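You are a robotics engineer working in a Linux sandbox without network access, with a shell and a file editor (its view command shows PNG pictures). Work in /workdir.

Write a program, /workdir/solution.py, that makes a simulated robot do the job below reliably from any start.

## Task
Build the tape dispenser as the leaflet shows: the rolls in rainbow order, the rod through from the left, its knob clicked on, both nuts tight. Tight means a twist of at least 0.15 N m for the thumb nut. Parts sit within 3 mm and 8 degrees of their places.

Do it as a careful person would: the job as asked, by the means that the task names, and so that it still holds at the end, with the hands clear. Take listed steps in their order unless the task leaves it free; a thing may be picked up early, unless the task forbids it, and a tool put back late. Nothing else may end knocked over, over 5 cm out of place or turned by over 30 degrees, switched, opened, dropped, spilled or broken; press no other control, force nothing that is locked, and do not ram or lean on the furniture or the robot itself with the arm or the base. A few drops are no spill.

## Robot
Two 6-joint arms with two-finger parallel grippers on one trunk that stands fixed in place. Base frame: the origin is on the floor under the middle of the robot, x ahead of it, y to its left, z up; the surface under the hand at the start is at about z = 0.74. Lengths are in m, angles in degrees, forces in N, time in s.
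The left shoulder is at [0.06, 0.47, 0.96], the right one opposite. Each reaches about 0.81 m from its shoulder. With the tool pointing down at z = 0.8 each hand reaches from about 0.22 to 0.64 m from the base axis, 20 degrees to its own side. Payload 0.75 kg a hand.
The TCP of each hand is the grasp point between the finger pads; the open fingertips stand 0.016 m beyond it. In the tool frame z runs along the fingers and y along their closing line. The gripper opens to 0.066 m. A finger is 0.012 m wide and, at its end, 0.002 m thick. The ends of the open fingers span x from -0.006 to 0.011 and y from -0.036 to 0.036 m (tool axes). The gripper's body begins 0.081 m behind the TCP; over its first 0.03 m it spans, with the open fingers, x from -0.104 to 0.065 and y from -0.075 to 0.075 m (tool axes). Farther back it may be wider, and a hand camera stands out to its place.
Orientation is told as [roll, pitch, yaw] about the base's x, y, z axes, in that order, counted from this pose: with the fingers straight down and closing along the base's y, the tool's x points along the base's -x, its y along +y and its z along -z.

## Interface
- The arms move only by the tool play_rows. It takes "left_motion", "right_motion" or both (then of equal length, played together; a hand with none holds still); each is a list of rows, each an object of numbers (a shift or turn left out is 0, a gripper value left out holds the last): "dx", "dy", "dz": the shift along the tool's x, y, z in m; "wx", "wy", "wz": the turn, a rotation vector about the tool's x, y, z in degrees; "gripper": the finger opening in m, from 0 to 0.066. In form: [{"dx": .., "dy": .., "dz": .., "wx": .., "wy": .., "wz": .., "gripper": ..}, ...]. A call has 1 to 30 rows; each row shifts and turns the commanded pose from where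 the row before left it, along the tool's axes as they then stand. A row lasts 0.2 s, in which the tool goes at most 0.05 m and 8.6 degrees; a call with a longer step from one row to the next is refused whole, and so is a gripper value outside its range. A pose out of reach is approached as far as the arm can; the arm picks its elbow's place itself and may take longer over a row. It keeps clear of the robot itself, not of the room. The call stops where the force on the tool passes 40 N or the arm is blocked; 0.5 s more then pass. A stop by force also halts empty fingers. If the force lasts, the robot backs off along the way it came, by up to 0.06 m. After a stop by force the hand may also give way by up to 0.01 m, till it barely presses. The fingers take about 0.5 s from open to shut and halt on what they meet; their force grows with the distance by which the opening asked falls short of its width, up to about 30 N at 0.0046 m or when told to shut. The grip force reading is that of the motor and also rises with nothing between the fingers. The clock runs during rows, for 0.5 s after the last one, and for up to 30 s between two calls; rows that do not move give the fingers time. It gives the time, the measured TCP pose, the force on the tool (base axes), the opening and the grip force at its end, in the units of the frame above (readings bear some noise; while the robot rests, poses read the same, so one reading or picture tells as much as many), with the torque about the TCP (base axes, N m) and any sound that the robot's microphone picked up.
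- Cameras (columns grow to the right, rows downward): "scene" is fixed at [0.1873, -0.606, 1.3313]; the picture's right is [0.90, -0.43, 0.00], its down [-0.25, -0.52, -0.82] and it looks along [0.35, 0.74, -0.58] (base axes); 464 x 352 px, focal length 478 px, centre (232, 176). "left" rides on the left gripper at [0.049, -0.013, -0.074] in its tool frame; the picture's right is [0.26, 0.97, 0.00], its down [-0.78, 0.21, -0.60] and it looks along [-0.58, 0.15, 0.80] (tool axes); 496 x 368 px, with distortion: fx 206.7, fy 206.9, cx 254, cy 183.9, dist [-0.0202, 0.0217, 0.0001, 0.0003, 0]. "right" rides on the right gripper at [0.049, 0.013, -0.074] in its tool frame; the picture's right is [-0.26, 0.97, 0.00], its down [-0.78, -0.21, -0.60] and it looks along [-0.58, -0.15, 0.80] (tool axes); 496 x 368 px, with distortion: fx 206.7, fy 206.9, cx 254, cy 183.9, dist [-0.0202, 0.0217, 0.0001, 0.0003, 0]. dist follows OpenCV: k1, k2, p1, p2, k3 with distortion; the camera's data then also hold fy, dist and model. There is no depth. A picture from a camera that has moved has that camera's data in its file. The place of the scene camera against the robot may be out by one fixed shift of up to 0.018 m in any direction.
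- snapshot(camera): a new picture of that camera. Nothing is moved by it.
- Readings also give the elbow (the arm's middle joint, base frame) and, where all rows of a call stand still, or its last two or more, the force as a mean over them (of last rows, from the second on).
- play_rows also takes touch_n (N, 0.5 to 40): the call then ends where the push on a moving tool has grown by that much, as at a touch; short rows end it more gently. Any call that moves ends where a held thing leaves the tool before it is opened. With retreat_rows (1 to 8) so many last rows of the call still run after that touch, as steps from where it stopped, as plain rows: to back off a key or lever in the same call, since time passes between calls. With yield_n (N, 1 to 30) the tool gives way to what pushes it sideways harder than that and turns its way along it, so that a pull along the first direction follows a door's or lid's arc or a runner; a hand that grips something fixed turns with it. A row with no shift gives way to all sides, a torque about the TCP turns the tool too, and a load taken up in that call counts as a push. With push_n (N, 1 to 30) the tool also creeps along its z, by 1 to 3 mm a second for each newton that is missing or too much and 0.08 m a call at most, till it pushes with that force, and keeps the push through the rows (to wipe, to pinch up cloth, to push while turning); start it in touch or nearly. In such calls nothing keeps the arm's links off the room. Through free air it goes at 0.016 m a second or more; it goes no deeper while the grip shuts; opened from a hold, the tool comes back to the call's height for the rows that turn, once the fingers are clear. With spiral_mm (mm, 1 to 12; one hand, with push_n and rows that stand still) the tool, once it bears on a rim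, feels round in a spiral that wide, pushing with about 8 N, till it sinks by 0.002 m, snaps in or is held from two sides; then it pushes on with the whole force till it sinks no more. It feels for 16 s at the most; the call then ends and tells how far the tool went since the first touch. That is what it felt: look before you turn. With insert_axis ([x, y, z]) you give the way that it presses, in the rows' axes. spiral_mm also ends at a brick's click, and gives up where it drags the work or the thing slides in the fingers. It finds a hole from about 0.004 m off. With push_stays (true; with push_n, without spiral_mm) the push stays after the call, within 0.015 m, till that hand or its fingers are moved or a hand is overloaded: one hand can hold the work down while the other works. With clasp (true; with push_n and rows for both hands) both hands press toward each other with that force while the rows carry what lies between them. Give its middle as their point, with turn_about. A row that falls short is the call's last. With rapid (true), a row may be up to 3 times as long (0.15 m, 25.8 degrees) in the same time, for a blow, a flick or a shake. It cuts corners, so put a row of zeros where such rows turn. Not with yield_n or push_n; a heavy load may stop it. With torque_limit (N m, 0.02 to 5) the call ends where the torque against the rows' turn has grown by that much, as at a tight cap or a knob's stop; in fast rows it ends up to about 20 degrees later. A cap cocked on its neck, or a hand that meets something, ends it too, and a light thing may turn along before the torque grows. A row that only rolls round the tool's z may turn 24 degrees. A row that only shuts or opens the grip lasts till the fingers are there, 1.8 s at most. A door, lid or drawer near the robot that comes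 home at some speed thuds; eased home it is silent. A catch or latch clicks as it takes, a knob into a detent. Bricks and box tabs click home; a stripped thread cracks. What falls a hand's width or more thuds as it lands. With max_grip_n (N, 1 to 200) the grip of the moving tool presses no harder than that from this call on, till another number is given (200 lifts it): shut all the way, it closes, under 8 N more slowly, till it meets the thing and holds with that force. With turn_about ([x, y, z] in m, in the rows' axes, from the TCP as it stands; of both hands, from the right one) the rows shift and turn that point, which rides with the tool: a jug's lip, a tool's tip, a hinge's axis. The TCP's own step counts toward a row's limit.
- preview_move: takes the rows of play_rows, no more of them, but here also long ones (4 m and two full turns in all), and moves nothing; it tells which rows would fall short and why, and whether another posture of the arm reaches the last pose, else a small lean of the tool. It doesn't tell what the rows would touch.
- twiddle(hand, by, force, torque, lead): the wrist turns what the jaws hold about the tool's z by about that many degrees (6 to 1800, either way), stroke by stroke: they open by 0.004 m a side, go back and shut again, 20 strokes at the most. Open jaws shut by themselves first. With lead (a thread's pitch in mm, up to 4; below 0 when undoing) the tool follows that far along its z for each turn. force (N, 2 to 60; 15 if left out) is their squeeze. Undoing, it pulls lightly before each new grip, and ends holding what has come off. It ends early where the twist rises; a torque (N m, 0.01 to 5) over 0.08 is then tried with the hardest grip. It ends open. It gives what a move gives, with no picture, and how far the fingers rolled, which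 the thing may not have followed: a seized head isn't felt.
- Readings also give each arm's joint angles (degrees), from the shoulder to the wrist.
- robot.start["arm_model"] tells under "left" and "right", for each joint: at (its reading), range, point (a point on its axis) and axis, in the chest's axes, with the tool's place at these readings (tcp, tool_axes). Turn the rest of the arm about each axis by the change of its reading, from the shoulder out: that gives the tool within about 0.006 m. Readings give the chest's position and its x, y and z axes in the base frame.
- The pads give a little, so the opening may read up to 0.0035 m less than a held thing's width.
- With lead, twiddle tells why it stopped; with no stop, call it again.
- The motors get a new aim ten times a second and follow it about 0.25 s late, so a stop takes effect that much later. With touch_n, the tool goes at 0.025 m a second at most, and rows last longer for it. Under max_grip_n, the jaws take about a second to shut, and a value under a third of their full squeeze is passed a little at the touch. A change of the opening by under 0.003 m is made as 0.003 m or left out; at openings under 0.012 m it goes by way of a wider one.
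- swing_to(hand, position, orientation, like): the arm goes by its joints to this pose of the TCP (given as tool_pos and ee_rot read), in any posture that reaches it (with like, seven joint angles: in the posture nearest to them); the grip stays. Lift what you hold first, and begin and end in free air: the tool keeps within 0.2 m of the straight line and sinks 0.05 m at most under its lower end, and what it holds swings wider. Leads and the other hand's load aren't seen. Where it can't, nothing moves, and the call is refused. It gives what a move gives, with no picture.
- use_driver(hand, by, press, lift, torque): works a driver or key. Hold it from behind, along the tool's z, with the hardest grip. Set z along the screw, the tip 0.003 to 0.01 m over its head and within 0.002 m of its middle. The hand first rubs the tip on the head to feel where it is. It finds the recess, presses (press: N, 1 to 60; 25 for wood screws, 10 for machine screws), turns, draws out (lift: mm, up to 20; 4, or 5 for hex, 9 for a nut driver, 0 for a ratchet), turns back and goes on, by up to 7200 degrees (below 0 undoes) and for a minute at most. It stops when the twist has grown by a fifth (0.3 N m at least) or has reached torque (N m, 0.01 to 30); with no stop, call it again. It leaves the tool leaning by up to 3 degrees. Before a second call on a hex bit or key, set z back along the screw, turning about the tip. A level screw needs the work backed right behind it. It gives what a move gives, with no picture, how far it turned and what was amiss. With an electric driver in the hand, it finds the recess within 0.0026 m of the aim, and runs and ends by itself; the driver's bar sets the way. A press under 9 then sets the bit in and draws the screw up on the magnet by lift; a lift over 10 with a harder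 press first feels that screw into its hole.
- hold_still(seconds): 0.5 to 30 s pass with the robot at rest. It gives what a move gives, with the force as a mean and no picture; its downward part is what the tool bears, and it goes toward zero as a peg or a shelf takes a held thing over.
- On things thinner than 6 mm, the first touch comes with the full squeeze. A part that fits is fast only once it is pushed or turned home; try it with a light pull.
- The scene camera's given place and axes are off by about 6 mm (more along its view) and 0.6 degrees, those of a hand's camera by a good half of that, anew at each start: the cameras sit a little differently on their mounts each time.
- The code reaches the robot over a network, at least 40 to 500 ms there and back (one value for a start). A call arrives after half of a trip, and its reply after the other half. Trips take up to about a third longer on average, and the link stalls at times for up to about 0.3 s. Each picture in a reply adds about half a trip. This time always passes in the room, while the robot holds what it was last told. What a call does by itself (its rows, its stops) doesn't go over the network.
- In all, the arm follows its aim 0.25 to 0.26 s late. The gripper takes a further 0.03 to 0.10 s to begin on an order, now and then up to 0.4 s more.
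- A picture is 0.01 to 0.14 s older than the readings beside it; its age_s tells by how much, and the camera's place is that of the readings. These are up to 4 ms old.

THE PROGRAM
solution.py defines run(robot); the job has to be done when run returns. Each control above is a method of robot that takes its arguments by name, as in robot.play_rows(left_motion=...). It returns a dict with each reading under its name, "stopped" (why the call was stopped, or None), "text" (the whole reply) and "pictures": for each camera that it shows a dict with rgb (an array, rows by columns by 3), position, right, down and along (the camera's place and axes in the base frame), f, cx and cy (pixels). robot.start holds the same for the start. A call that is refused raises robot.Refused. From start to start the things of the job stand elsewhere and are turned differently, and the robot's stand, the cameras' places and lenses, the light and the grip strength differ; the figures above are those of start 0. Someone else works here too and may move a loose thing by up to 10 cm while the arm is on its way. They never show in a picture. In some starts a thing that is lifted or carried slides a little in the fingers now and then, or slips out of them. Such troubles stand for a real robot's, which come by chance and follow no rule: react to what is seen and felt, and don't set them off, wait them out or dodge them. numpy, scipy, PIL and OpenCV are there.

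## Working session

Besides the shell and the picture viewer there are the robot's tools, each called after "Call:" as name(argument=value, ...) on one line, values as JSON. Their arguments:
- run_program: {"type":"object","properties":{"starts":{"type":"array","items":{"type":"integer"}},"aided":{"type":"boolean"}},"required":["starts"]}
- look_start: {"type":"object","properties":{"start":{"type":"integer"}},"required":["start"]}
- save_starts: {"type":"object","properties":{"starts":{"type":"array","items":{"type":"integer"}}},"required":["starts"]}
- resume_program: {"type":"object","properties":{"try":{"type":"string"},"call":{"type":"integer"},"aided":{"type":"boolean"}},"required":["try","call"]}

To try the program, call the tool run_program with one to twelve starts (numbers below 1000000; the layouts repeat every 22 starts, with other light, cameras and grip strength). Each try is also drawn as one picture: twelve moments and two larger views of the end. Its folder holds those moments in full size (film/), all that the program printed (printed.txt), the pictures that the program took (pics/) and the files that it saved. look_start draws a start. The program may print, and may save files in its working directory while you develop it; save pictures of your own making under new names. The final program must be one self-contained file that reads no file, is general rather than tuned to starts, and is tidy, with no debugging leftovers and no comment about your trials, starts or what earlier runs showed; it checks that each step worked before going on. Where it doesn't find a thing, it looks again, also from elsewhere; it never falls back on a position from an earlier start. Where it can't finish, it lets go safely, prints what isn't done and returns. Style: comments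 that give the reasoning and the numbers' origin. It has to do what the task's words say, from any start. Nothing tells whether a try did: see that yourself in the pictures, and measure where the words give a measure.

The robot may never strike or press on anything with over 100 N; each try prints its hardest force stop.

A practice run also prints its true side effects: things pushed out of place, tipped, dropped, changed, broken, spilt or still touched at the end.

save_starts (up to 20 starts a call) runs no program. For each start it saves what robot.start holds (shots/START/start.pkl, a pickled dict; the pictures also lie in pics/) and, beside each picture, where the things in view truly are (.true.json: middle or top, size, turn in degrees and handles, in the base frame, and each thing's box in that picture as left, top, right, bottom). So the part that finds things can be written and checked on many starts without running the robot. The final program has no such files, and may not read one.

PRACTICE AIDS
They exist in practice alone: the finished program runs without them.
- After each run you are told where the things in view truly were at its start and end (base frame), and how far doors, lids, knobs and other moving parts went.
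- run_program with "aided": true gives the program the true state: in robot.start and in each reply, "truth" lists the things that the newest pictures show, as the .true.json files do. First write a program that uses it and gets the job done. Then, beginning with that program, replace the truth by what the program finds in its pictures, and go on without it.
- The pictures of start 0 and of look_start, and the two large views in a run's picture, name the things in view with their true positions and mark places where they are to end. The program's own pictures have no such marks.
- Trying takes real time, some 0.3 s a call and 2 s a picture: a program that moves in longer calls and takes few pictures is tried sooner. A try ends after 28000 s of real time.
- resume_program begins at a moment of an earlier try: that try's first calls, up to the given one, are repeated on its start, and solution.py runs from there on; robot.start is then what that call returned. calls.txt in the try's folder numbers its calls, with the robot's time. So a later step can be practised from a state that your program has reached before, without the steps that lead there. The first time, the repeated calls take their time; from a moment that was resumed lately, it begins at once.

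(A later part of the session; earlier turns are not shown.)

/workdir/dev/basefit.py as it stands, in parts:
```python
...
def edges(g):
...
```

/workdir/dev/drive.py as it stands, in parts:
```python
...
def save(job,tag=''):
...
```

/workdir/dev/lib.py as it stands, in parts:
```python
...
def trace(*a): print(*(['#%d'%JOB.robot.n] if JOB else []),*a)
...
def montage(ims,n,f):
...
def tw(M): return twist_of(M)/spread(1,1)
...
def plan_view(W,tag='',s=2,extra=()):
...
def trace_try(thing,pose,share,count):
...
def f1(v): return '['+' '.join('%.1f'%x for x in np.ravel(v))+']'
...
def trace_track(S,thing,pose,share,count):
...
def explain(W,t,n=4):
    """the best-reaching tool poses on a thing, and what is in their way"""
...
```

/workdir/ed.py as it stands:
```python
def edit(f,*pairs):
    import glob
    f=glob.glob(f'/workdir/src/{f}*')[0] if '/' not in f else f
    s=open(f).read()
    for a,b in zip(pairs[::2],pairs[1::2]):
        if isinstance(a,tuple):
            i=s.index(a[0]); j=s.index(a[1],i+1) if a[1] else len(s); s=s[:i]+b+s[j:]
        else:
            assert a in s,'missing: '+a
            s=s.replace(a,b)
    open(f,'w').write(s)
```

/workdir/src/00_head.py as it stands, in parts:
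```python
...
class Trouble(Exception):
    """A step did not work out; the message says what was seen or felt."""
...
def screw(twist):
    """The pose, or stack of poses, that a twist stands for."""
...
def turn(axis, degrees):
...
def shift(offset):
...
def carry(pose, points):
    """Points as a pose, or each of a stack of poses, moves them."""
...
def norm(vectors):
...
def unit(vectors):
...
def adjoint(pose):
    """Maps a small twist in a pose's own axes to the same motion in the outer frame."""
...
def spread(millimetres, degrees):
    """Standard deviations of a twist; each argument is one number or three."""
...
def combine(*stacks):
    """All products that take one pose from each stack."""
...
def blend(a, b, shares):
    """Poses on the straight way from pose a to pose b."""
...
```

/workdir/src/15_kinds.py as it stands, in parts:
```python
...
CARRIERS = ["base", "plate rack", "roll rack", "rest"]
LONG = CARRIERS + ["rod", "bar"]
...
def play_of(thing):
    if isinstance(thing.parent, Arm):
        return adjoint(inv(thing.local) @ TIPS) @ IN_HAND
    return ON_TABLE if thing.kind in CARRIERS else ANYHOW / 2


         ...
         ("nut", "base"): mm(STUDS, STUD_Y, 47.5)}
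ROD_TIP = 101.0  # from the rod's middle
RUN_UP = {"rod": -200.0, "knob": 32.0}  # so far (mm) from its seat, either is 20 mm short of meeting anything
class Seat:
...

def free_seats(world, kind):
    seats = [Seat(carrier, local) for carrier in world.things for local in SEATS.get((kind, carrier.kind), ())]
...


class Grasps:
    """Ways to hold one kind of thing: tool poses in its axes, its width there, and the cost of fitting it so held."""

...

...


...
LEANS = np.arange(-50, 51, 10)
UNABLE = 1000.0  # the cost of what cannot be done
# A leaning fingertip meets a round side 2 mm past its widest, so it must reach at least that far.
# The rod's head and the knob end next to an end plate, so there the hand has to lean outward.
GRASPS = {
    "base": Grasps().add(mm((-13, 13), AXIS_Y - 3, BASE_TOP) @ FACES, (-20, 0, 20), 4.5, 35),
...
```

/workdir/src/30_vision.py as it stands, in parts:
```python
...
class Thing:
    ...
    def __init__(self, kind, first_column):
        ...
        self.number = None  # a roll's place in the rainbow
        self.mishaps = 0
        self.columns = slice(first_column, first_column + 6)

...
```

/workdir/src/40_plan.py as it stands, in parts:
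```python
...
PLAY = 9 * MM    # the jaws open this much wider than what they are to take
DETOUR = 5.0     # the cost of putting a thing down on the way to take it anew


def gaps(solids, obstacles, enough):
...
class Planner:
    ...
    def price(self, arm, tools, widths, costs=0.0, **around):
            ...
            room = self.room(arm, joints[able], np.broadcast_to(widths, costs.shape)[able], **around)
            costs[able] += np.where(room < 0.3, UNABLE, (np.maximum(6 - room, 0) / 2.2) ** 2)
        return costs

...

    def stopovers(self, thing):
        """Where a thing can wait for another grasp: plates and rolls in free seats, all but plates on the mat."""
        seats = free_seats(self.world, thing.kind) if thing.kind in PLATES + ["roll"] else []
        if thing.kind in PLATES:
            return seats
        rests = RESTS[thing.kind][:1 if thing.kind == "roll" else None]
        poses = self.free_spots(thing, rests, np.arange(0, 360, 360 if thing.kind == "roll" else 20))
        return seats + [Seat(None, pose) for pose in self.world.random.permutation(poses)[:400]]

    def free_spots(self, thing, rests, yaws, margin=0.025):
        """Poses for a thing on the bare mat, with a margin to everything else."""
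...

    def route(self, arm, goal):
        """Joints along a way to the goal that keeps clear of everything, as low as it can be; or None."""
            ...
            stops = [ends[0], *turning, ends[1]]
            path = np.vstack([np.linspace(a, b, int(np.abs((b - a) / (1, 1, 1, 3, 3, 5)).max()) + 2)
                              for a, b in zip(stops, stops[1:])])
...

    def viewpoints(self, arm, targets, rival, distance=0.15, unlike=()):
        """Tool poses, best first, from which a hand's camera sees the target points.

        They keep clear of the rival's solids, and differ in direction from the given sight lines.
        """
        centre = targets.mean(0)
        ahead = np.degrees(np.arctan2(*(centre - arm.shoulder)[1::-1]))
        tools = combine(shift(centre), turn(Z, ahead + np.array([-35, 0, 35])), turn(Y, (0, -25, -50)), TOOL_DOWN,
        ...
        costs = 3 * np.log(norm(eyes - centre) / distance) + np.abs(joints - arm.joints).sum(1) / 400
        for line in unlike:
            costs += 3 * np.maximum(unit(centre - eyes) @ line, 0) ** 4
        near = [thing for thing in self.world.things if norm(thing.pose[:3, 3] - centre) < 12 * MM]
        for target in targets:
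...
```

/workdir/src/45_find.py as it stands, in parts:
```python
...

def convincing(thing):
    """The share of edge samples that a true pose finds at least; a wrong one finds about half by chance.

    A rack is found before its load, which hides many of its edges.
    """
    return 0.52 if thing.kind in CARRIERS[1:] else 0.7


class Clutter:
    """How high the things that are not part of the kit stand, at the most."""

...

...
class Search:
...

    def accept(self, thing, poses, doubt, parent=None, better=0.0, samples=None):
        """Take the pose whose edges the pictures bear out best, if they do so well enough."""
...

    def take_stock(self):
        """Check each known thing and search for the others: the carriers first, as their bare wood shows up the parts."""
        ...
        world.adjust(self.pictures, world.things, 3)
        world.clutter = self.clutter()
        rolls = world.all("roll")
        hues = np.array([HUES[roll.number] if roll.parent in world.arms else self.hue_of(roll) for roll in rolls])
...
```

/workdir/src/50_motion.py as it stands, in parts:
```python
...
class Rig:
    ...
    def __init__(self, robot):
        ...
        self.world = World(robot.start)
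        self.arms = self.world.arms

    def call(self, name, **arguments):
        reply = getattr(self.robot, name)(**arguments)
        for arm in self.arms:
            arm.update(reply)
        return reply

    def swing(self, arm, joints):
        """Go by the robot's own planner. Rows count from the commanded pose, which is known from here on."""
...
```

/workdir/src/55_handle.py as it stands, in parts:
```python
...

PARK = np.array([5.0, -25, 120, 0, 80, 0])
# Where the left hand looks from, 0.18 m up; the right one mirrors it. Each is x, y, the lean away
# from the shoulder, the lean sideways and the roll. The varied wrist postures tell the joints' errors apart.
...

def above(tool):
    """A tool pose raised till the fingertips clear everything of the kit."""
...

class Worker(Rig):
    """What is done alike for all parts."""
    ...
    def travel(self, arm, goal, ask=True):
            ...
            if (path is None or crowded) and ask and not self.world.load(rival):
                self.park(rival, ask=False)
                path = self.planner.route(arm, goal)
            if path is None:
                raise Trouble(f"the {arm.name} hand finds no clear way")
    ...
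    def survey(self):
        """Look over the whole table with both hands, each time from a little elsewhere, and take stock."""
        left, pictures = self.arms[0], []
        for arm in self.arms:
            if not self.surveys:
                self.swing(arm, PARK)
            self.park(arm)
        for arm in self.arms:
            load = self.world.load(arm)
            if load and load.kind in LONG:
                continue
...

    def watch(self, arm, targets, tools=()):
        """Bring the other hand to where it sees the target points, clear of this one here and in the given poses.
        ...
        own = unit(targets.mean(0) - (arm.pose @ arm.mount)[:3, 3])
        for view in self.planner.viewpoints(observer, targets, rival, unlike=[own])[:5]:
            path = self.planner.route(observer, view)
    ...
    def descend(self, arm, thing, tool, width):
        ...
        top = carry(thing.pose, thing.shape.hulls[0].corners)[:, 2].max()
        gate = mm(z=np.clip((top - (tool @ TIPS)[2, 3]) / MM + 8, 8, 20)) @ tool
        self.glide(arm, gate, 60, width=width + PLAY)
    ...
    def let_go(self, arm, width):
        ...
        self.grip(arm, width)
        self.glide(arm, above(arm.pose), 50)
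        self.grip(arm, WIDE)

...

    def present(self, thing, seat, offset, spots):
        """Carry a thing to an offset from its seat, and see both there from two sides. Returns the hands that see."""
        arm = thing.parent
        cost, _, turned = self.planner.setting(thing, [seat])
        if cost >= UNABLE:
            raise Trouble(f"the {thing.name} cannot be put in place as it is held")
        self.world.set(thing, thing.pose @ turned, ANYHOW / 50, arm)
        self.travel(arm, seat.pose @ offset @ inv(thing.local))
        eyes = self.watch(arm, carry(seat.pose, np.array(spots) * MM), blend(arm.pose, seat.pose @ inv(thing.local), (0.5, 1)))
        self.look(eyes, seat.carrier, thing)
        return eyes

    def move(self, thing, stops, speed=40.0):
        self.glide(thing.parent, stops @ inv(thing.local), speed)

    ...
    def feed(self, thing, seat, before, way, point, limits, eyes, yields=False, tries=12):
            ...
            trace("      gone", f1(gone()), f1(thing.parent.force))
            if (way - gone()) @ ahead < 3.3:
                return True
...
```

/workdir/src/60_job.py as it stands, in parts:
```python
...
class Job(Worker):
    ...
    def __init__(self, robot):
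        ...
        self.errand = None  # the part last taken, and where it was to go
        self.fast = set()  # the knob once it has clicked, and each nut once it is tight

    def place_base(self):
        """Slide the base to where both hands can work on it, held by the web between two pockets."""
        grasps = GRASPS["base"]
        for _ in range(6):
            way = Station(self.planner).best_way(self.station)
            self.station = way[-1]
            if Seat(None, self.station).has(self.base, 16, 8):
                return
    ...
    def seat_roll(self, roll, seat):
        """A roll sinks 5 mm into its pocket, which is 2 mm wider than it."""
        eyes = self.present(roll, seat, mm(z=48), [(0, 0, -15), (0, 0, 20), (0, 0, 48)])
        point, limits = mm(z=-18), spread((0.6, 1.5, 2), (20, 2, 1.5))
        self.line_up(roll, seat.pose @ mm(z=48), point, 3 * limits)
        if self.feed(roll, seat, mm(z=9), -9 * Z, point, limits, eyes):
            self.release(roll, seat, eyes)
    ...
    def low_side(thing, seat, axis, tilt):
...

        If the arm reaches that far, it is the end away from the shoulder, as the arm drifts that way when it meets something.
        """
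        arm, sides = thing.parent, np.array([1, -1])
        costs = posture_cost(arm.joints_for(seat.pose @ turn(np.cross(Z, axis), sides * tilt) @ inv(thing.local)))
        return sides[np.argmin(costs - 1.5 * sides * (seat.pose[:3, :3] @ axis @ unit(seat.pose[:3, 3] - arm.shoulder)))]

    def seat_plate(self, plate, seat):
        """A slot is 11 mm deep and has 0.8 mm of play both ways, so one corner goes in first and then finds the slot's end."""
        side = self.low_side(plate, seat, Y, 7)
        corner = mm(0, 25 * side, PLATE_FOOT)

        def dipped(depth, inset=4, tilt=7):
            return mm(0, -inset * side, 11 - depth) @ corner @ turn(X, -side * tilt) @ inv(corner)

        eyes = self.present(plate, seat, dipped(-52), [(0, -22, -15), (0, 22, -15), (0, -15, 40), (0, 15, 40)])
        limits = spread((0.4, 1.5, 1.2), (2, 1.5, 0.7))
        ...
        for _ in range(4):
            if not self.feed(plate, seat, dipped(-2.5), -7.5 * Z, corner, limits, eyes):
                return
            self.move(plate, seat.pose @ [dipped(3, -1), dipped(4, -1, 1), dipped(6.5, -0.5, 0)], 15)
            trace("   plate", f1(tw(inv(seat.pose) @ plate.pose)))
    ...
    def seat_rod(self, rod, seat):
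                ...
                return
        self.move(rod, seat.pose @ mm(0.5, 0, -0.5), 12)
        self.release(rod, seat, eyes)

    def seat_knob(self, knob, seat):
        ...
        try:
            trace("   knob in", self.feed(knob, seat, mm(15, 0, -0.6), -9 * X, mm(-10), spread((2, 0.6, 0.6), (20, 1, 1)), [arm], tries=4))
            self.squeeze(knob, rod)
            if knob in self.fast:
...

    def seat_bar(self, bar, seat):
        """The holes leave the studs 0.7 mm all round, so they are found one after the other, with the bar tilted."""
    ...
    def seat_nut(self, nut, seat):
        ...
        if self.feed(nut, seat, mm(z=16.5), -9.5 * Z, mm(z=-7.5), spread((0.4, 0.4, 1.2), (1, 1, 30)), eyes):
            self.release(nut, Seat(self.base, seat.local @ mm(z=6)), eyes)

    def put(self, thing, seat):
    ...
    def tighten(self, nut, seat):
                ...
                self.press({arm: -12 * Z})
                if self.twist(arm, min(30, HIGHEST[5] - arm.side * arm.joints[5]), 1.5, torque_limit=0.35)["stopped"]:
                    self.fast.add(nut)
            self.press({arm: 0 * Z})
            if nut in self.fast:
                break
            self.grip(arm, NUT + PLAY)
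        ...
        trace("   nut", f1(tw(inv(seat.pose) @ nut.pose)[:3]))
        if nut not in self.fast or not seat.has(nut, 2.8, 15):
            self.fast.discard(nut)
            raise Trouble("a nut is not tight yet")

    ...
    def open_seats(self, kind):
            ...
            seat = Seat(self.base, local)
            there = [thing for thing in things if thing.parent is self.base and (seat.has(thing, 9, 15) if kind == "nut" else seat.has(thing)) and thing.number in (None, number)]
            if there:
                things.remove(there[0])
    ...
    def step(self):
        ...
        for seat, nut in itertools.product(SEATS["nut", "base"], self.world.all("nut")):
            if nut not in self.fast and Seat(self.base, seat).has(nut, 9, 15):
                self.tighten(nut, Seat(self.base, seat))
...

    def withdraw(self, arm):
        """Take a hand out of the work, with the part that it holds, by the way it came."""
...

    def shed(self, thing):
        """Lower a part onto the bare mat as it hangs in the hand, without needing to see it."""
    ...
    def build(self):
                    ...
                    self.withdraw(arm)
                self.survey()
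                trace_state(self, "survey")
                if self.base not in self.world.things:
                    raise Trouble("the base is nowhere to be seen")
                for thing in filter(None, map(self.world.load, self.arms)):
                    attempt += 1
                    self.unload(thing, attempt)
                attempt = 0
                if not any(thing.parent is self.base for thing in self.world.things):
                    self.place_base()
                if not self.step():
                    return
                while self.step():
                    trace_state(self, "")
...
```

```bash
cd /workdir && cp -r src tmp/src_018 && cat > tmp/e1.py <<'EOF'
import sys; sys.path.insert(0,'/workdir')
from ed import edit
# ---- kinds
edit('15',
'''        return adjoint(inv(thing.local) @ TIPS) @ IN_HAND
''','''        return adjoint(inv(thing.local) @ TIPS) @ IN_HAND * (2 if thing.kind == "roll" else 1)  # a roll gives
''',
'''ROD_TIP = 101.0''','''# How a part may stand in a seat, the likeliest first: a plate leans in its slot or has not gone down, the rod is short of home.
FOOT = mm(z=PLATE_FOOT)
IN_SEAT = dict.fromkeys(PLATES, combine(mm(z=(0, 5, 11)), FOOT @ turn(Y, (0, 3.5, -3.5)) @ inv(FOOT)))
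IN_SEAT["rod"] = mm((0, -4, -8))
ROD_TIP = 101.0''',
('def free_seats','class Grasps'),'''def seats_on(carriers, kind):
    return [Seat(carrier, local) for carrier in carriers for local in SEATS.get((kind, carrier.kind), ())]


def free_seats(world, kind):
    return [seat for seat in seats_on(world.things, kind) if not any(seat.has(other, 13, 181) for other in world.all(kind, "knob"))]


''',
('GRASPS = {',None),'''ASLANT = (-130, -110, -90, -70, -20, 20, 70, 90, 110, 130)


def plate_grasps(thickness, top):
    """A plate is fitted held by its faces or across its width. One that has fallen may offer no more than its hole and one edge."""
    grasps = Grasps().add(mm(z=10 + 0.38 * top) @ FACES, LEANS, 0, thickness).add(EYE, (-50, -40, 40, 50), thickness / 5 - 0.8, 50, 4)
    grasps.add(turn(X, (45, 90, 135, 180)) @ mm(z=18) @ FACES, (-50, -25, 0, 25, 50), 0, thickness, 4)
    grasps.add(EYE, ASLANT, thickness / 3, 50, UNABLE)
    for angle, edge in ((0, 25), (90, top), (-90, -PLATE_FOOT)):  # a fingertip in the hole bears 4.7 mm off its middle
        grasps.add(turn(X, angle) @ mm(y=(edge + 4.7) / 2), (-110, -90, -70, 70, 90, 110), thickness / 3, edge - 4.7, UNABLE)
    return grasps


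# A leaning fingertip meets a round side 2 mm past its widest, so it must reach at least that far.
# The rod's head and the knob end next to an end plate, so there the hand has to lean outward.
GRASPS = {
    "base": Grasps().add(mm((-13, 13), AXIS_Y - 3, BASE_TOP) @ FACES, (-20, 0, 20), 4.5, 35),
    "roll": (Grasps().add(mm(z=11) @ FACES, 0, 0, 15).add(EYE, (0, 20, 35, 45, 55, 70, 90), 3.5, 42, 0.3)
             .add(mm(y=18), (70, 90), 0, 6, UNABLE)),
    "divider": plate_grasps(4, 26).add(turn(X, 90) @ mm(y=-1), ASLANT, 1.3, 54, UNABLE),
    "end plate": plate_grasps(9, 34),
    "rod": Grasps().add(mm(-93), LEANS[:5], 4, 22).add(mm((-65, -15, 30)), LEANS, 4, 12, UNABLE),
    "knob": Grasps().add(mm(2), (15, 30, 45, 55), 3.5, 22).add(EYE, (-90, -70, -45, -20, 0, 70, 90), 3.5, 22, UNABLE),
    "bar": (Grasps().add(EYE, LEANS[5:], 2.5, 18).add(mm(45), LEANS, 2.5, 18, 1)
            .add(combine(mm((0, 45)), turn(X, (-12, 12))), LEANS, 2.5, 18, 3)
            .add(combine(mm((0, 45)), turn(X, (-33, 33))), LEANS, 3.5, 21.6, 6)),
    "nut": Grasps().add(mm(z=2.5), np.arange(0, 181, 15), 3, 24),
}
''',
'''UNABLE = 1000.0  # the cost of what cannot be done
# A leaning fingertip meets a round side 2 mm past its widest, so it must reach at least that far.
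# The rod's head and the knob end next to an end plate, so there the hand has to lean outward.
''','''UNABLE = 1000.0  # the cost of what cannot be done
''')
edit('30','''        self.mishaps = 0
''','''        self.fast = False  # whether it is fitted so that it cannot leave its seat
        self.mishaps = 0
''')
# ---- finding
edit('45',
('def convincing','class Clutter'),'''def convincing(thing):
    """The share of edge samples that a true pose finds at least; a wrong one finds up to half by chance.

    A rack is found before its load, which hides many of its edges.
    """
    return 0.52 if thing.kind in CARRIERS[1:] else 0.7


''',
('    def accept','    def take_stock'),'''    def accept(self, thing, poses, doubt, parent, least, samples=None, enough=1.0):
        """Take the pose that finds the greatest share of its edges, if that is over the least. Returns the share, or 0."""
        world, saved, best = self.world, self.world.save(), (0, None)
        for pose in poses:
            pictures = self.views_of(pose, 20 if thing.kind in CARRIERS else 8)
            world.set(thing, pose, doubt, parent)
            share, count = world.adjust(pictures, [thing])[thing]
            trace_try(thing, pose, share, count)
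            if count >= (samples or len(thing.shape.edges)) and share > max(least, best[0] + 0.02):
                best = share, world.save()
            world.restore(saved, pictures)
            if best[0] > enough:
                break
        world.restore(best[1] or saved, self.pictures)
        return best[0]

    def seated(self, thing, seat, least, samples=None):
        return self.accept(thing, combine(seat.pose, IN_SEAT.get(thing.kind, EYE)), ANYHOW / 3, seat.carrier, least, samples, 0.8)

    def find(self, thing, near=None):
        """Look in the free seats first, then for the thing lying plainly, then for it leaning on something.

        A lost thing may also hang where it left the hand, or be poorly seen between its neighbours.
        """
        world, kind, least = self.world, thing.kind, convincing(thing)
        seats = sorted(free_seats(world, kind), key=lambda seat: mismatch(thing.shape, seat.pose[None], self.pictures, 200, 4)[0])
        doubt = ON_TABLE if kind in CARRIERS else ANYHOW
        ways = (turns_of(kind), 1000, False), (turns_of(kind, world.random), 12000, True)
        return (any(self.seated(thing, seat, least) for seat in seats[:2])
                or any(self.accept(thing, self.refine(kind, self.guesses(kind, *way, near), doubt, world.things), doubt, None, least)
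                       for way in ways)
                or near is not None and (self.around(thing, thing.pose, doubt / 2, [] if kind in LONG else world.things, least)
                                         or any(self.seated(thing, seat, least - 0.1) for seat in seats if seat.has(thing, 13, 30))))

    def around(self, thing, pose, doubt, others, least, samples=None):
        """Search four times as far round a pose as the thing is expected to move."""
        poses = self.refine(thing.kind, pose @ screw(self.world.random.normal(size=(1500, 6)) @ doubt.T * 4), doubt, others)
        return self.accept(thing, poses, doubt, thing.parent, least, samples)

    def track(self, thing):
        """Follow a thing that may have moved a little. False if it is not there, None if it is out of sight."""
        world, saved, pose, doubt = self.world, self.world.save(), thing.pose, play_of(thing)
        seat = next((seat for seat in seats_on(world.things, thing.kind) if seat.carrier is thing.parent and seat.has(thing, 13, 30)), None)
        if seat and seat.has(thing):  # starting from the seat each time, errors cannot add up
            world.set(thing, seat.pose, doubt / 1.5, seat.carrier)
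        else:
            world.loosen(thing, doubt)
        share, count = world.adjust(self.views_of(pose, 10), [thing], 6)[thing]
        trace_track(self, thing, pose, share, count)
        if count >= 12 and share < convincing(thing) + 0.1:
            if seat:
                share = self.seated(thing, seat, share + 0.04, 0.7 * count) or share
            if not thing.fast:
                others = [other for other in world.things if seat and other is not thing]
                share = self.around(thing, pose, doubt, others, max(share + 0.04, convincing(thing)), 0.7 * count) or share
            trace_track(self, thing, pose, share, 0)
        if count < 12 or share < min(convincing(thing) - 0.1, 0.55 if thing.parent else 1):
            world.restore(saved, self.pictures)
            return None if count < 12 or thing.fast else False
        return True

''',
'''        world.clutter = self.clutter()
''','''        if len({picture.arm for picture in self.pictures}) > 1:  # one hand alone sees too little of the table
            world.clutter = self.clutter()
''')
# ---- planning
edit('40',
'''(np.maximum(6 - room, 0) / 2.2) ** 2)''','''(np.maximum(6 - room, 0) / 2.2) ** 2 + (np.maximum(3 - room, 0) / 0.6) ** 2)''',
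('    def stopovers','    def free_spots'),'''    def stopovers(self, thing):
        """Where a thing can wait for another grasp: on the mat, where plates and rolls have to lie flat, or those in free seats."""
        thin = thing.kind in PLATES + ["roll"]
        poses = self.free_spots(thing, RESTS[thing.kind][:1 if thin else None], np.arange(0, 360, 360 if thing.kind == "roll" else 20))
        return thin * free_seats(self.world, thing.kind) + [Seat(None, pose) for pose in self.world.random.permutation(poses)[:400]]

''',
('    def route','            path = np.vstack([np.linspace(a, b'),'''    def detours(self, arm, goal):
        """The joints at the corners of ever wider ways to a goal: straight, over the top, and round by some point."""
        ends, random = np.array([arm.joints, arm.joints_for(goal)]), self.world.random
        for k, height in enumerate([0, 0.09, 0.13, 0.18, 0.24, 0.32, *random.uniform(0.05, 0.2, 40)]):
            over = np.array([arm.pose, goal])
            over[:, 2, 3] = np.maximum(over[:, 2, 3], TABLE + height)
            corners = arm.joints_for(over)
            if k > 5:
                corners = np.insert(corners, 1, random.dirichlet((1, 1, 1), 6).T.__mul__([*corners, PARK]).sum(0) + random.normal(0, 15, 6), 0)
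            yield [ends[0], *np.clip(corners, np.minimum(LOWEST, ends.min(0)), np.maximum(HIGHEST, ends.max(0))), ends[1]]

    def route(self, arm, goal):
        """Joints along a way to the goal that keeps clear of everything, as low as it can be; or None."""
        rival, best = self.other(arm).solids(self.other(arm).joints, self.other(arm).width), (np.inf, None)
        for stops in self.detours(arm, goal):
            if len(stops) > 4 and best[0] < 4:
                break
''',
'''    def viewpoints(self, arm, targets, rival, distance=0.15, unlike=()):
        """Tool poses, best first, from which a hand's camera sees the target points.

        They keep clear of the rival's solids, and differ in direction from the given sight lines.
        """
        centre = targets.mean(0)
''','''    def viewpoints(self, arm, targets, rival, unlike, across):
        """Tool poses, best first, from which a hand's camera sees the target points.

        They keep clear of the rival's solids, differ from its sight line, and look across the direction that matters most.
        """
        centre, distance = targets.mean(0), 0.15
''',
'''        for line in unlike:
            costs += 3 * np.maximum(unit(centre - eyes) @ line, 0) ** 4
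''','''        costs += 3 * np.maximum(unit(centre - eyes) @ unlike, 0) ** 4 + 4 * (unit(centre - eyes) @ across) ** 2
''',
'''DETOUR = 5.0     # the cost of putting a thing down on the way to take it anew
''','''DETOUR = 5.0     # the cost of putting a thing down on the way to take it anew
PARK = np.array([5.0, -25, 120, 0, 80, 0])  # drawn back beside the work, where an arm neither hides nor hinders
''')
edit('40','random.dirichlet((1, 1, 1), 6).T.__mul__([*corners, PARK]).sum(0) + random.normal(0, 15, 6)','random.normal(dot(random.dirichlet((1, 1, 1), 6), np.c_[corners.T, PARK]), 15)')
edit('50','''        self.arms = self.world.arms
''','''        self.arms = self.world.arms
        self.sounds = ""
''','''            arm.update(reply)
        return reply
''','''            arm.update(reply)
        self.sounds += str(reply.get("heard") or "")
        return reply
''')
edit('55','''PARK = np.array([5.0, -25, 120, 0, 80, 0])
''','',
('def above','class Worker'),'''def raised(tool, millimetres):
    """A tool pose raised without the jaws brushing against what lies between them."""
    return shift((Z - tool[2, 1] * tool[:3, 1]) / max(1 - tool[2, 1] ** 2, 0.6) * millimetres * MM) @ tool


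def above(tool):
    """A tool pose raised till the fingertips clear everything of the kit."""
    return mm(z=max(15, 58 - ((tool @ TIPS)[2, 3] - TABLE) / MM)) @ raised(tool, 20)


''',
'''                self.park(rival, ask=False)
                path = self.planner.route(arm, goal)
''','''                if self.planner.route(rival, rival.pose_at(PARK)) is None:
                    self.park(arm, ask=False)
                self.park(rival, ask=False)
                path = self.planner.route(arm, goal)
''',
'''        """Look over the whole table with both hands, each time from a little elsewhere, and take stock."""''',
'''        """Look over the table with the free hands, each time from a little elsewhere, and take stock."""''',
'''        for arm in self.arms:
            load = self.world.load(arm)
            if load and load.kind in LONG:
                continue
            if not load:
                self.grip(arm, WIDE)
''','''        for arm in itertools.filterfalse(self.world.load, self.arms):
            self.grip(arm, WIDE)
''',
'def watch(self, arm, targets, tools=()):','def watch(self, arm, targets, tools, across):',
'rival, unlike=[own])','rival, own, across)',
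'gate = mm(z=np.clip((top - (tool @ TIPS)[2, 3]) / MM + 8, 8, 20)) @ tool','gate = raised(tool, np.clip((top - (tool @ TIPS)[2, 3]) / MM + 8, 8, 20))',
'''        self.glide(arm, above(arm.pose), 50)
''','''        self.glide(arm, [raised(arm.pose, 20), above(arm.pose)], 50)
''',
'''    def present(self, thing, seat, offset, spots):
        """Carry a thing to an offset from its seat, and see both there from two sides. Returns the hands that see."""''',
'''    def present(self, thing, seat, offset, spots, across=0 * X):
        """Carry a thing to an offset from its seat, and see some spots there from two sides. Returns the hands that see."""''',
'''        eyes = self.watch(arm, carry(seat.pose, np.array(spots) * MM), blend(arm.pose, seat.pose @ inv(thing.local), (0.5, 1)))
''','''        onward = blend(arm.pose, seat.pose @ inv(thing.local), (0.5, 1))
        eyes = self.watch(arm, carry(seat.pose, np.array(spots) * MM), onward, seat.pose[:3, :3] @ across)
''',
'''            if (way - gone()) @ ahead < 3.3:''','''            if (way - gone()) @ ahead < 3.3 and skew(thing.kind, thing.pose, seat.pose @ before) < 8:''')
EOF
python tmp/e1.py && grep -n "ASLANT" -B4 src/15_kinds.py | head -20
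```

```text
103-
104-FACES = turn(Z, 90)
105-LEANS = np.arange(-50, 51, 10)
106-UNABLE = 1000.0  # the cost of what cannot be done
107:ASLANT = (-130, -110, -90, -70, -20, 20, 70, 90, 110, 130)
--
110-def plate_grasps(thickness, top):
111-    """A plate is fitted held by its faces or across its width. One that has fallen may offer no more than its hole and one edge."""
112-    grasps = Grasps().add(mm(z=10 + 0.38 * top) @ FACES, LEANS, 0, thickness).add(EYE, (-50, -40, 40, 50), thickness / 5 - 0.8, 50, 4)
113-    grasps.add(turn(X, (45, 90, 135, 180)) @ mm(z=18) @ FACES, (-50, -25, 0, 25, 50), 0, thickness, 4)
114:    grasps.add(EYE, ASLANT, thickness / 3, 50, UNABLE)
--
122-GRASPS = {
123-    "base": Grasps().add(mm((-13, 13), AXIS_Y - 3, BASE_TOP) @ FACES, (-20, 0, 20), 4.5, 35),
124-    "roll": (Grasps().add(mm(z=11) @ FACES, 0, 0, 15).add(EYE, (0, 20, 35, 45, 55, 70, 90), 3.5, 42, 0.3)
125-             .add(mm(y=18), (70, 90), 0, 6, UNABLE)),
126:    "divider": plate_grasps(4, 26).add(turn(X, 90) @ mm(y=-1), ASLANT, 1.3, 54, UNABLE),
```

```bash
cd /workdir && cat > tmp/e2.py <<'EOF'
import sys; sys.path.insert(0,'/workdir')
from ed import edit
edit('15','''ASLANT = (-130, -110, -90, -70, -20, 20, 70, 90, 110, 130)
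''','',
'.add(EYE, (-50, -40, 40, 50), thickness / 5 - 0.8, 50, 4)','.add(EYE, (40, 50), thickness / 5 - 0.8, 50, 4)',
'grasps.add(EYE, ASLANT, thickness / 3, 50, UNABLE)','grasps.add(EYE, (20, 70, 90, 110, 130), thickness / 3, 50, UNABLE)',
'mm(y=-1), ASLANT, 1.3','mm(y=-1), (50, 70, 90, 110, 130), 1.3')
edit('60',
'''        self.fast = set()  # the knob once it has clicked, and each nut once it is tight
''','',
'''        grasps = GRASPS["base"]
        for _ in range(6):
''','''        grasps = GRASPS["base"]
        if len(self.world.all("rod", "knob")) < 2:
            raise Trouble("the rod or its knob is nowhere to be seen")
        for _ in range(6):
''',
'(0, 0, 20), (0, 0, 48)])','(0, 0, 20), (0, 0, 48)], X)',
'-9 * Z, point, limits, eyes):','-9 * Z, point, limits, eyes, yields=True):',
'''        If the arm reaches that far, it is the end away from the shoulder, as the arm drifts that way when it meets something.
        """
        arm, sides = thing.parent, np.array([1, -1])
        costs = posture_cost(arm.joints_for(seat.pose @ turn(np.cross(Z, axis), sides * tilt) @ inv(thing.local)))
        return sides[np.argmin(costs - 1.5 * sides * (seat.pose[:3, :3] @ axis @ unit(seat.pose[:3, 3] - arm.shoulder)))]
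''','''        If the arm reaches that far, it is the end away from the shoulder, as the arm drifts that way
        when it meets something. After a mishap the other end has its turn.
        """
        arm, sides = thing.parent, np.array([1, -1])
        costs = posture_cost(arm.joints_for(seat.pose @ turn(np.cross(Z, axis), sides * tilt) @ inv(thing.local)))
        outward = sides * (seat.pose[:3, :3] @ axis @ unit(seat.pose[:3, 3] - arm.shoulder))
        return sides[np.argmin(costs - 1.5 * outward * (-2) ** (thing.mishaps % 2))]
''',
'side = self.low_side(plate, seat, Y, 7)','side = self.low_side(plate, seat, Y, 9)',
'inset=4, tilt=7','inset=4, tilt=9',
'(0, -15, 40), (0, 15, 40)])','(0, -15, 40), (0, 15, 40)], X)',
'dipped(-2.5), -7.5 * Z, corner','dipped(-2.5), -9 * Z, corner',
'[dipped(3, -1), dipped(4, -1, 1), dipped(6.5, -0.5, 0)]','[dipped(5, -1), dipped(5.5, -1, 1), dipped(7, -0.5, 0)]',
'''        self.move(rod, seat.pose @ mm(0.5, 0, -0.5), 12)
        self.release(rod, seat, eyes)
''','''        self.move(rod, seat.pose @ mm(1.5, 0, -0.5), 12)
        for thing in self.world.all("rod", "roll", *PLATES):
            thing.fast = True
        self.release(rod, seat, eyes)
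''',
('        try:\n            trace("   knob in"','    def seat_bar'),'''        self.sounds, rod_seat = "", Seat(self.base, SEATS["rod", "base"][0])
        try:
            self.press({backer: self.base.pose[:3, :3] @ (2, 0, -1)})
            self.feed(knob, seat, mm(15, 0, -0.6), -9 * X, mm(-10), spread((2, 0.6, 0.6), (20, 1, 1)), [arm], tries=4)
            knob.fast = self.squeeze(knob, rod)
            if knob.fast:
                self.release(knob, seat, [arm])
            else:
                self.withdraw(arm)
        finally:
            self.release(rod, rod_seat, [backer])

    def squeeze(self, knob, rod):
        """Press the knob and the rod together, harder step by step, and tell whether it has clicked.

        It takes 9 N as the joints are asked for it, and the grips slide from 15 N on. Pressing makes the hands
        climb, with the rod and the plates, so they bear down as well.
        """
        axis, clicked = self.base.pose[:3, 0], False
        pushes = {knob.parent: -axis, rod.parent: axis}
        homes = {arm: arm.pose for arm in pushes}
        trims = {arm: 0 * Z for arm in pushes}
        for newtons in range(3, 15, 2):
            drifts = {arm: (arm.pose @ TIPS - homes[arm] @ TIPS)[:3, 3] for arm in pushes}
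            closed = np.mean([drifts[arm] @ push for arm, push in pushes.items()])
            for arm, drift in drifts.items():
                trims[arm] -= 0.7 * (drift - drift @ axis * axis)
            reply = self.press({arm: newtons * (push - 0.25 * Z) for arm, push in pushes.items()},
                               {arm: shift(trims[arm] + closed * push) @ homes[arm] for arm, push in pushes.items()})
            trace("   squeeze", newtons, f1(tw(inv(rod.pose) @ knob.pose)[:3]), *(f1(self.base.pose[:3, :3].T @ v) for arm in pushes for v in (arm.force, (arm.pose - homes[arm])[:3, 3] / MM)))
            clicked = "snap" in self.sounds or "click" in self.sounds
            if clicked or reply["stopped"]:
                break
        for newtons in (4, 0):
            self.press({arm: -newtons * Z for arm in pushes})
        return clicked

''',
'''            self.release(nut, Seat(self.base, seat.local @ mm(z=6)), eyes)
''','''            self.world.all("bar")[0].fast = True
            self.release(nut, Seat(self.base, seat.local @ mm(z=6)), eyes)
''',
'''                if self.twist(arm, min(30, HIGHEST[5] - arm.side * arm.joints[5]), 1.5, torque_limit=0.35)["stopped"]:
                    self.fast.add(nut)
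            self.press({arm: 0 * Z})
            if nut in self.fast:
''','''                nut.fast = bool(self.twist(arm, min(30, HIGHEST[5] - arm.side * arm.joints[5]), 1.5, torque_limit=0.35)["stopped"])
            self.press({arm: 0 * Z})
            if nut.fast:
''',
'''        if nut not in self.fast or not seat.has(nut, 2.8, 15):
            self.fast.discard(nut)
''','''        nut.fast = nut.fast and seat.has(nut, 2.8, 15)
        if not nut.fast:
''',
('            there = [thing for thing in things if thing.parent is self.base','            if there:'),
'''            there = [thing for thing in things if thing.parent is self.base and thing.number in (None, number)
                     and (seat.has(thing, 13, 30) if thing.fast or kind == "nut" else seat.has(thing) and kind not in RUN_UP)]
''',
'''            if cost >= UNABLE:
                raise Trouble(f"no hand can bring the {thing.name} to its place")
            self.errand = thing, place
            self.take(arm, thing, tool, width)
            self.glide(arm, mm(z=15) @ above(arm.pose), 40)
            self.put(thing, place)
''','''            if cost >= UNABLE:
                raise Trouble(f"no hand can take the {thing.name}")
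            self.errand = thing, place
            self.take(arm, thing, tool, width)
            self.withdraw(arm, 15)
            if place is None:
                self.shed(thing)
                raise Trouble(f"the {thing.name} had to be laid out anew")
            self.put(thing, place)
''',
'if nut not in self.fast and Seat(self.base, seat).has(nut, 9, 15):','if not nut.fast and Seat(self.base, seat).has(nut, 13, 30):',
('    def withdraw','    def shed'),'''    def withdraw(self, arm, farther=0):
        """Take a hand out of the work, with the part that it holds, by the way it came."""
        thing = self.world.load(arm)
        if thing and (thing is self.base or thing.fast):
            self.world.forget(thing)
            self.let_go(arm, arm.width + 6 * MM)
        elif thing and thing.kind in RUN_UP:
            offset = (inv(self.base.pose @ SEATS[thing.kind, "base"][0]) @ thing.pose)[:3, 3] / MM
            if norm(offset[1:]) < 12 and -0.2 < offset[0] / RUN_UP[thing.kind] < 0.9:
                self.move(thing, shift((RUN_UP[thing.kind] - offset[0]) * MM * self.base.pose[:3, 0]) @ thing.pose, 20)
        if farther or arm.pose[2, 3] < TABLE + 0.085:
            self.glide(arm, mm(z=farther) @ above(arm.pose), 40)

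    def unload(self, thing, attempt):
        """Get rid of a part that is still held after some trouble: in its place, else where it can be taken anew."""
        if attempt > 3:
            return self.shed(thing)
        if attempt == 2:
            self.survey()
        places = [self.errand[1]] if attempt < 3 else self.planner.stopovers(thing)
        places = [place for place in places if place and place.carrier in (None, *self.world.things)]
        cost, place, _ = self.planner.setting(thing, places) if places else (UNABLE, None, None)
        return self.put(thing, place) if cost < UNABLE else self.unload(thing, attempt + 1)

''',
'''                self.survey()
                trace_state(self, "survey")
                if self.base not in self.world.things:
                    raise Trouble("the base is nowhere to be seen")
                for thing in filter(None, map(self.world.load, self.arms)):
                    attempt += 1
                    self.unload(thing, attempt)
                attempt = 0
''','''                for thing in filter(None, map(self.world.load, self.arms)):
                    attempt += 1
                    self.unload(thing, attempt)
                attempt = 0
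                self.survey()
                trace_state(self, "survey")
                if self.base not in self.world.things:
                    raise Trouble("the base is nowhere to be seen")
''')
EOF
python tmp/e2.py && (python tmp/d.py 0 1 2 3 4 5 6 7 8 9 10 > tmp/d2a.txt 2>&1 & python tmp/d.py 11 12 13 14 15 16 17 18 19 20 21 > tmp/d2b.txt 2>&1; wait; cat tmp/d2a.txt tmp/d2b.txt)
```

```text
0 [285.9 145.9 -93.1] 22 rol:l1 l0 l0 l0 l1 l1 div:l0 l0 l0 l0 l0 end:l0 l0 rod:l2 kno:l19>M>r1 bar:l0 nut:r8>M>l0 r1 8+5s 231
1 [285.6 -61.5 243.2] 35 rol:l2 l0 l1 l1 l15>M>r10 l10>R>l1 div:l5 l3 l2 l1 l1 end:r7>B>r1 l0 rod:l2 kno:r14 bar:l3 nut:r1 r0 8+7s 245
2 [269.2 97.6 -90.2] 25 rol:l0 l4 l1 l0 l2 l1 div:l1 l1 l0 l0 l0 end:r0 l0 rod:l2 kno:r11 bar:l7 nut:r2 r0 7+3s 245
3 [272.1 52.1 -80.7] 24 rol:l0 l0 l0 l1 l7 l6 div:l0 l0 l0 l0 l0 end:l0 l0 rod:l3 kno:l11>M>r1 bar:l5 nut:r3 r2 8+4s 245
4 [287.3 -154.0 -118.1] 43 rol:r2 l3 r4 l2 l9>R>r2 l9>R>r2 div:l23 l8 l4 r2 r1 end:l2 r0 rod:l3 kno:r6 bar:l7 nut:r0 r0 7+5s 245
5 [264.9 163.4 -99.5] 25 rol:l0 l1 l0 l3 l6 l0 div:l0 l0 l0 l0 l0 end:l0 l0 rod:l2 kno:l14>M>r1 bar:l3 nut:r9>M>l0 r2 8+4s 245
6 [352.8 -48.3 -94.5] 67 rol:l2 l3 l0 l1 l1 r1000 div:r7 l6 l3 l2 l1 end:r6>B>r1 l0 rod:l2 kno:l15>M>r2 bar:l3 nut:r3 r3 6+5s 253
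7 [291.9 -75.7 249.4] 32 rol:l2 l1 l0 l2 l11>R>l1 l8>R>l1 div:l4 r4 l3 l2 l1 end:r1 l0 rod:l2 kno:l14>M>r1 bar:l2 nut:r2 r0 7+4s 253
8 [396.3 -224.8 -63.8] 36 rol:r1 r0 r0 l9 l9>R>r1 r4 div:r1 r0 r0 r0 r0 end:r2 r0 rod:l5 kno:r10>M>r2 bar:r0 nut:r1 7+4s 253
9 [360.3 -39.0 -117.4] 27 rol:l1 l1 l0 l2 l2 l5 div:l4 l3 l3 l2 l1 end:r1 l0 rod:l2 kno:l13>M>r1 bar:l2 nut:r3 r1 7+3s 262
10 [254.6 31.0 -88.8] 54 rol:l0 l0 l1 l1 l0 l8>R>l0 div:l0 l0 l0 l0 l0 end:r1 l0 rod:l9 kno:l29>M>r1 bar:l34>M>r12 nut:r4 r2 6+6s 262
11 [296.9 -14.7 -269.6] 35 rol:l1 l2 r1 r2 r1 l12>R>l2 div:r2 l1 r1 l1 l0 end:r0 l0 rod:r9>M>r1 kno:r19>M>l11 bar:r5 nut:r0 r0 7+6s 239
12 [282.3 -56.5 -82.5] 46 rol:l1 l5 l2 l2 l1 l6 div:r3 r2 l2 l1 l0 end:r1 l0 rod:l3 kno:r17 bar:l11>M>l0 nut:r1 r0 8+5s 239
13 [278.6 80.5 -84.1] 23 rol:l0 l0 l0 l1 l5 l6 div:l0 l0 l0 l0 l0 end:l0 l0 rod:l2 kno:l13>M>r1 bar:l5 nut:r2 r1 7+4s 242
14 [293.2 -72.9 254.0] 36 rol:l2 l1 l0 l2 l10>R>l1 l2 div:r8 l4 l3 l2 l1 end:r6>B>r1 l0 rod:l2 kno:l14>M>r1 bar:l2 nut:r4 r1 8+7s 254
15 [273.6 -191.2 -101.6] 81 rol:l7 l8>B>r0 r2 l3 r3 l36>M>r31 div:r15>B>r9 r13>B>r7 r2 r0 r0 end:l9 r0 rod:l3 kno:r13 bar:l12>M>r1 nut:r0 r0 7+12s 254
16 [298.1 -134.8 -114.9] 67 rol:l4 r3 l7>B>r0 l6>B>r0 l1 l11 div:l20>B>r11 l9 l5 l4 r1 end:l1 r0 rod:l4 kno:r24 bar:l10 nut:r1 r0 7+8s 254
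17 [271.8 131.9 263.4] 17 rol:l0 l3 l0 l2 l1 l4 div:l0 l0 l0 l0 l0 end:l0 l0 rod:l2 kno:r9 bar:l1 nut:r9>M>l1 r1 6+3s 254
18 [269.4 43.8 -84.0] 27 rol:l0 l1 l1 l0 l5 l6 div:l0 l0 l0 l0 l0 end:l1 l0 rod:l2 kno:r17 bar:l5 nut:r1 r1 7+3s 254
19 [268.0 164.7 -103.4] 26 rol:l0 l0 l2 l0 l1 l1 div:l2 l1 l0 l0 l0 end:l1 l0 rod:l2 kno:r17 bar:l1 nut:r6>M>l0 r2 4+3s 254
20 [277.0 38.9 274.7] 25 rol:l0 l3 l1 l1 l6 l6 div:l2 l1 l0 l0 l0 end:r1 l0 rod:l3 kno:r13 bar:l0 nut:r3 r1 7+2s 254
21 [268.1 -56.8 277.1] 32 rol:l1 l0 l1 l1 l6 l5 div:r3 r3 l2 l1 l0 end:r1 l0 rod:l3 kno:l17>M>r1 bar:r2 nut:r1 r0 7+4s 254
```

```bash
cd /workdir && cat > tmp/g.py <<'EOF'
import sys; sys.path.insert(0,'/workdir/dev')
from lib import *
for a in sys.argv[1:]:
    s,kind=a.split(':'); W,P=pickle.load(open(f'tmp/f{s}.pkl','rb'))
    for t in W.all(kind):
        if kind!='roll' or t.parent is None:
            print('--',s,t.name,f1(t.pose[:3,3]/MM),'x',t.pose[:3,0]); explain(W,t,2)
EOF
python tmp/g.py 0:knob 18:knob 10:knob 11:knob 16:knob 10:bar 6:roll 15:roll 1:roll 11:rod 2>&1 | cut -c1-170
cat > tmp/h.py <<'EOF'
import sys; sys.path.insert(0,'/workdir/dev')
import lib
from lib import *
lib.trace=lambda *a:0
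ims=[]
for s in sys.argv[1:]:
    W,P=pickle.load(open(f'tmp/f{s}.pkl','rb')); b=W.all('base')[0]; M=Station(Planner(W)).best_way()[-1]
    ims.append(plan_view(W,s,2,[(b.shape,M,(255,0,255))]))
montage(ims,3,'tmp/a.png')
EOF
python tmp/h.py 4 6 10 15 16 1
```

```text
-- 0 knob [516.0 30.2 761.0] x [ 0.05 -1.00 -0.06]
l grasp 15 w22 tilt 17 cost 12.2/7.7 [40.0 64.5 39.2 12.4 66.3 128.8] roll rack 2.2, yellow roll 4.1
l grasp 14 w22 tilt 26 cost 1001.0/1.0 [45.2 53.3 64.1 -5.4 38.1 -42.7] roll rack -3.4, end plate 5.4, divider 5.1, yellow roll 5.1, red roll 8.8
r grasp 5 w22 tilt 48 cost 22.1/3.9 [36.2 67.4 45.1 55.1 50.9 -86.8] base 3.1, roll rack 0.9
r grasp 3 w22 tilt 38 cost 1001.6/1.6 [43.5 58.0 59.5 28.9 28.9 -75.1] base 6.0, roll rack -4.4
-- 18 knob [508.8 18.8 761.3] x [ 0.00 -1.00 -0.02]
l grasp 15 w22 tilt 19 cost 10.6/6.7 [40.7 64.2 40.2 15.8 63.6 122.9] roll rack 2.4, violet roll 8.6, yellow roll 3.5
l grasp 14 w22 tilt 27 cost 1001.0/1.0 [45.8 53.0 65.2 -0.7 34.4 -49.7] roll rack -3.3, end plate 1.4, divider 9.7, yellow roll 4.6, red roll 8.1
r grasp 5 w22 tilt 46 cost 15.7/1.9 [35.7 62.5 54.4 56.2 47.8 -88.7] base 3.2, roll rack 1.2
r grasp 2 w22 tilt 31 cost 15.4/6.3 [38.8 65.8 41.0 31.1 57.5 115.0] base 8.1, roll rack 1.6
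-- 10 knob [542.3 52.8 760.7] x [ 0.04 -1.00 -0.06]
l grasp 13 w22 tilt 42 cost 1001.1/1.1 [31.0 55.4 67.9 53.0 39.9 78.7] roll rack -2.2, violet roll -8.3, red roll -0.2, yellow roll -2.3, blue roll 7.3, table 6.1
l grasp 14 w22 tilt 26 cost 1001.2/1.2 [40.8 55.2 60.4 -1.9 42.2 -51.7] roll rack -3.8, end plate 5.5, divider 6.8, red roll 9.1, yellow roll 5.2
r grasp 4 w22 tilt 52 cost 1002.9/2.9 [40.4 65.9 51.8 60.1 29.6 78.3] base -2.4, roll rack -5.2, table -2.8
r grasp 5 w22 tilt 52 cost 1003.0/3.0 [40.8 65.7 51.4 59.2 29.6 -100.5] base -1.0, roll rack -5.2, table 5.4
-- 11 knob [517.4 -115.5 760.7] x [-0.05 -1.00 -0.06]
l grasp 16 w22 tilt 4 cost 2000.0/2000.0 [52.6 77.8 11.1 -1.9 95.3 -39.7] plate rack -1.5, divider -5.5
l grasp 14 w22 tilt 16 cost 2000.1/2000.1 [48.7 78.3 11.1 12.0 80.3 -44.6] plate rack -0.7, divider -5.3
r grasp 17 w22 tilt 4 cost 3.3/1.2 [36.6 57.9 50.7 3.9 69.9 -53.7] roll rack 2.8
r grasp 16 w22 tilt 4 cost 3.3/1.2 [36.2 57.0 52.5 4.0 69.1 125.9] roll rack 2.8
-- 16 knob [528.2 -15.1 760.8] x [ 0.06 -1.00 -0.05]
l grasp 13 w22 tilt 43 cost 1001.5/1.5 [38.4 60.0 58.4 46.3 35.4 90.5] roll rack -2.1, green roll -3.2, yellow roll -2.4, blue roll 6.8, violet roll -8.8, red roll -0.5, 
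l grasp 12 w22 tilt 43 cost 1001.6/1.6 [38.8 60.1 57.5 45.3 35.8 -88.1] roll rack -2.1, yellow roll -0.6, blue roll 2.7, violet roll 3.8, red roll -3.0
r grasp 2 w22 tilt 33 cost 21.0/4.6 [35.6 65.1 43.1 32.8 57.6 105.3] base 7.6, roll rack 1.0
r grasp 5 w22 tilt 48 cost 24.2/2.0 [32.3 63.6 53.2 55.6 52.0 -95.5] base 3.1, roll rack 0.6
-- 10 bar [657.3 213.0 761.7] x [-0.17 -0.98 -0.00]
l grasp 135 w22 tilt 35 cost 2.6/2.1 [22.1 53.2 68.1 6.8 27.1 -88.3] rest 4.5, violet roll 6.8
l grasp 152 w22 tilt 35 cost 2.6/2.1 [22.1 53.2 68.1 6.8 27.1 -88.3] rest 4.5, violet roll 6.8
r grasp 22 w18 tilt 1 cost 2000.0/2000.0 [51.6 78.0 11.1 -1.8 89.3 -24.6] 
r grasp 1 w18 tilt 1 cost 2000.0/2000.0 [50.2 77.9 11.1 -1.7 89.4 -25.9] base 5.3
-- 6 yellow roll [625.6 -3.9 761.3] x [-0.91  0.41  0.00]
l grasp 11 w42 tilt 57 cost 1005.3/1005.3 [41.1 66.9 51.0 -33.8 6.4 60.1] roll rack 6.3, rest 1.3, knob 4.8, rod -3.0, bar -2.8, table 5.4
l grasp 10 w42 tilt 57 cost 1005.5/1005.5 [41.3 66.8 52.0 -40.4 5.8 -113.1] roll rack -6.1, rest 1.3, knob -5.2, rod -3.0, bar -4.9, table -7.7
r grasp 1 w15 tilt 2 cost 2000.0/2000.0 [39.9 76.6 11.2 -1.8 91.0 -25.6] 
r grasp 0 w15 tilt 2 cost 2000.0/2000.0 [39.9 76.6 11.2 -1.8 91.0 -25.6] 
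-- 15 orange roll [428.5 181.2 748.2] x [-0.01  0.01 -1.00]
l grasp 14 w42 tilt 0 cost 0.0/0.0 [39.3 40.2 89.5 -4.3 53.6 -0.4] 
l grasp 15 w42 tilt 0 cost 0.0/0.0 [39.3 40.2 89.5 -4.3 53.6 -0.4] 
r grasp 18 w6 tilt 0 cost 2000.0/2000.0 [61.4 78.2 11.3 2.5 92.8 0.8] plate rack -7.6, divider -3.2
r grasp 15 w42 tilt 0 cost 2000.0/2000.0 [60.0 78.5 11.3 2.5 92.5 -0.6] plate rack -7.4, divider -4.5
-- 1 green roll [406.1 307.0 748.3] x [-0.04 -0.05 -1.00]
l grasp 19 w6 tilt 4 cost 0.0/0.0 [25.8 29.4 109.6 4.7 41.8 14.0] 
l grasp 19 w6 tilt 4 cost 0.0/0.0 [26.0 29.0 110.3 4.8 41.5 4.1] 
r grasp 14 w42 tilt 4 cost 2000.0/2000.0 [67.0 79.1 11.2 -2.7 92.2 0.7] plate rack -4.1, end plate -4.7, divider 7.6
r grasp 15 w42 tilt 4 cost 2000.0/2000.0 [67.0 79.1 11.2 -2.7 92.2 0.7] plate rack -4.1, end plate -4.7, divider 7.6
-- 1 orange roll [600.8 276.2 748.4] x [-0.01 -0.01 -1.00]
l grasp 16 w6 tilt 20 cost 0.1/0.1 [18.4 46.2 78.5 -1.5 35.4 0.6] clutter fingers -3.2
l grasp 12 w42 tilt 20 cost 0.1/0.1 [20.4 47.0 77.6 -2.7 35.5 3.4] clutter fingers 1.5
r grasp 14 w42 tilt 1 cost 2000.0/2000.0 [55.3 78.9 11.2 -3.6 89.4 -0.3] plate rack 0.4, end plate -1.7, divider 9.4
r grasp 15 w42 tilt 1 cost 2000.0/2000.0 [55.3 78.9 11.2 -3.6 89.4 -0.3] plate rack 0.4, end plate -1.7, divider 9.4
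-- 11 rod [643.4 -103.1 761.5] x [ 0.05 -1.00 -0.00]
l grasp 64 w12 tilt 0 cost 2000.0/2000.0 [45.7 77.9 11.1 0.8 92.8 -40.3] plate rack 5.5, roll rack 5.9, divider 5.2, green roll 6.1, violet roll 3.8
l grasp 42 w12 tilt 0 cost 2000.0/2000.0 [43.6 77.8 11.1 0.8 92.8 -42.4] roll rack -0.0, green roll -4.6
r grasp 68 w12 tilt 35 cost 2.8/2.2 [27.3 57.7 59.1 15.3 30.2 96.0] rest 5.3, bar 4.2
r grasp 69 w12 tilt 35 cost 3.0/2.2 [27.7 57.8 58.6 14.6 30.5 -83.0] rest 5.6, bar 4.0
```

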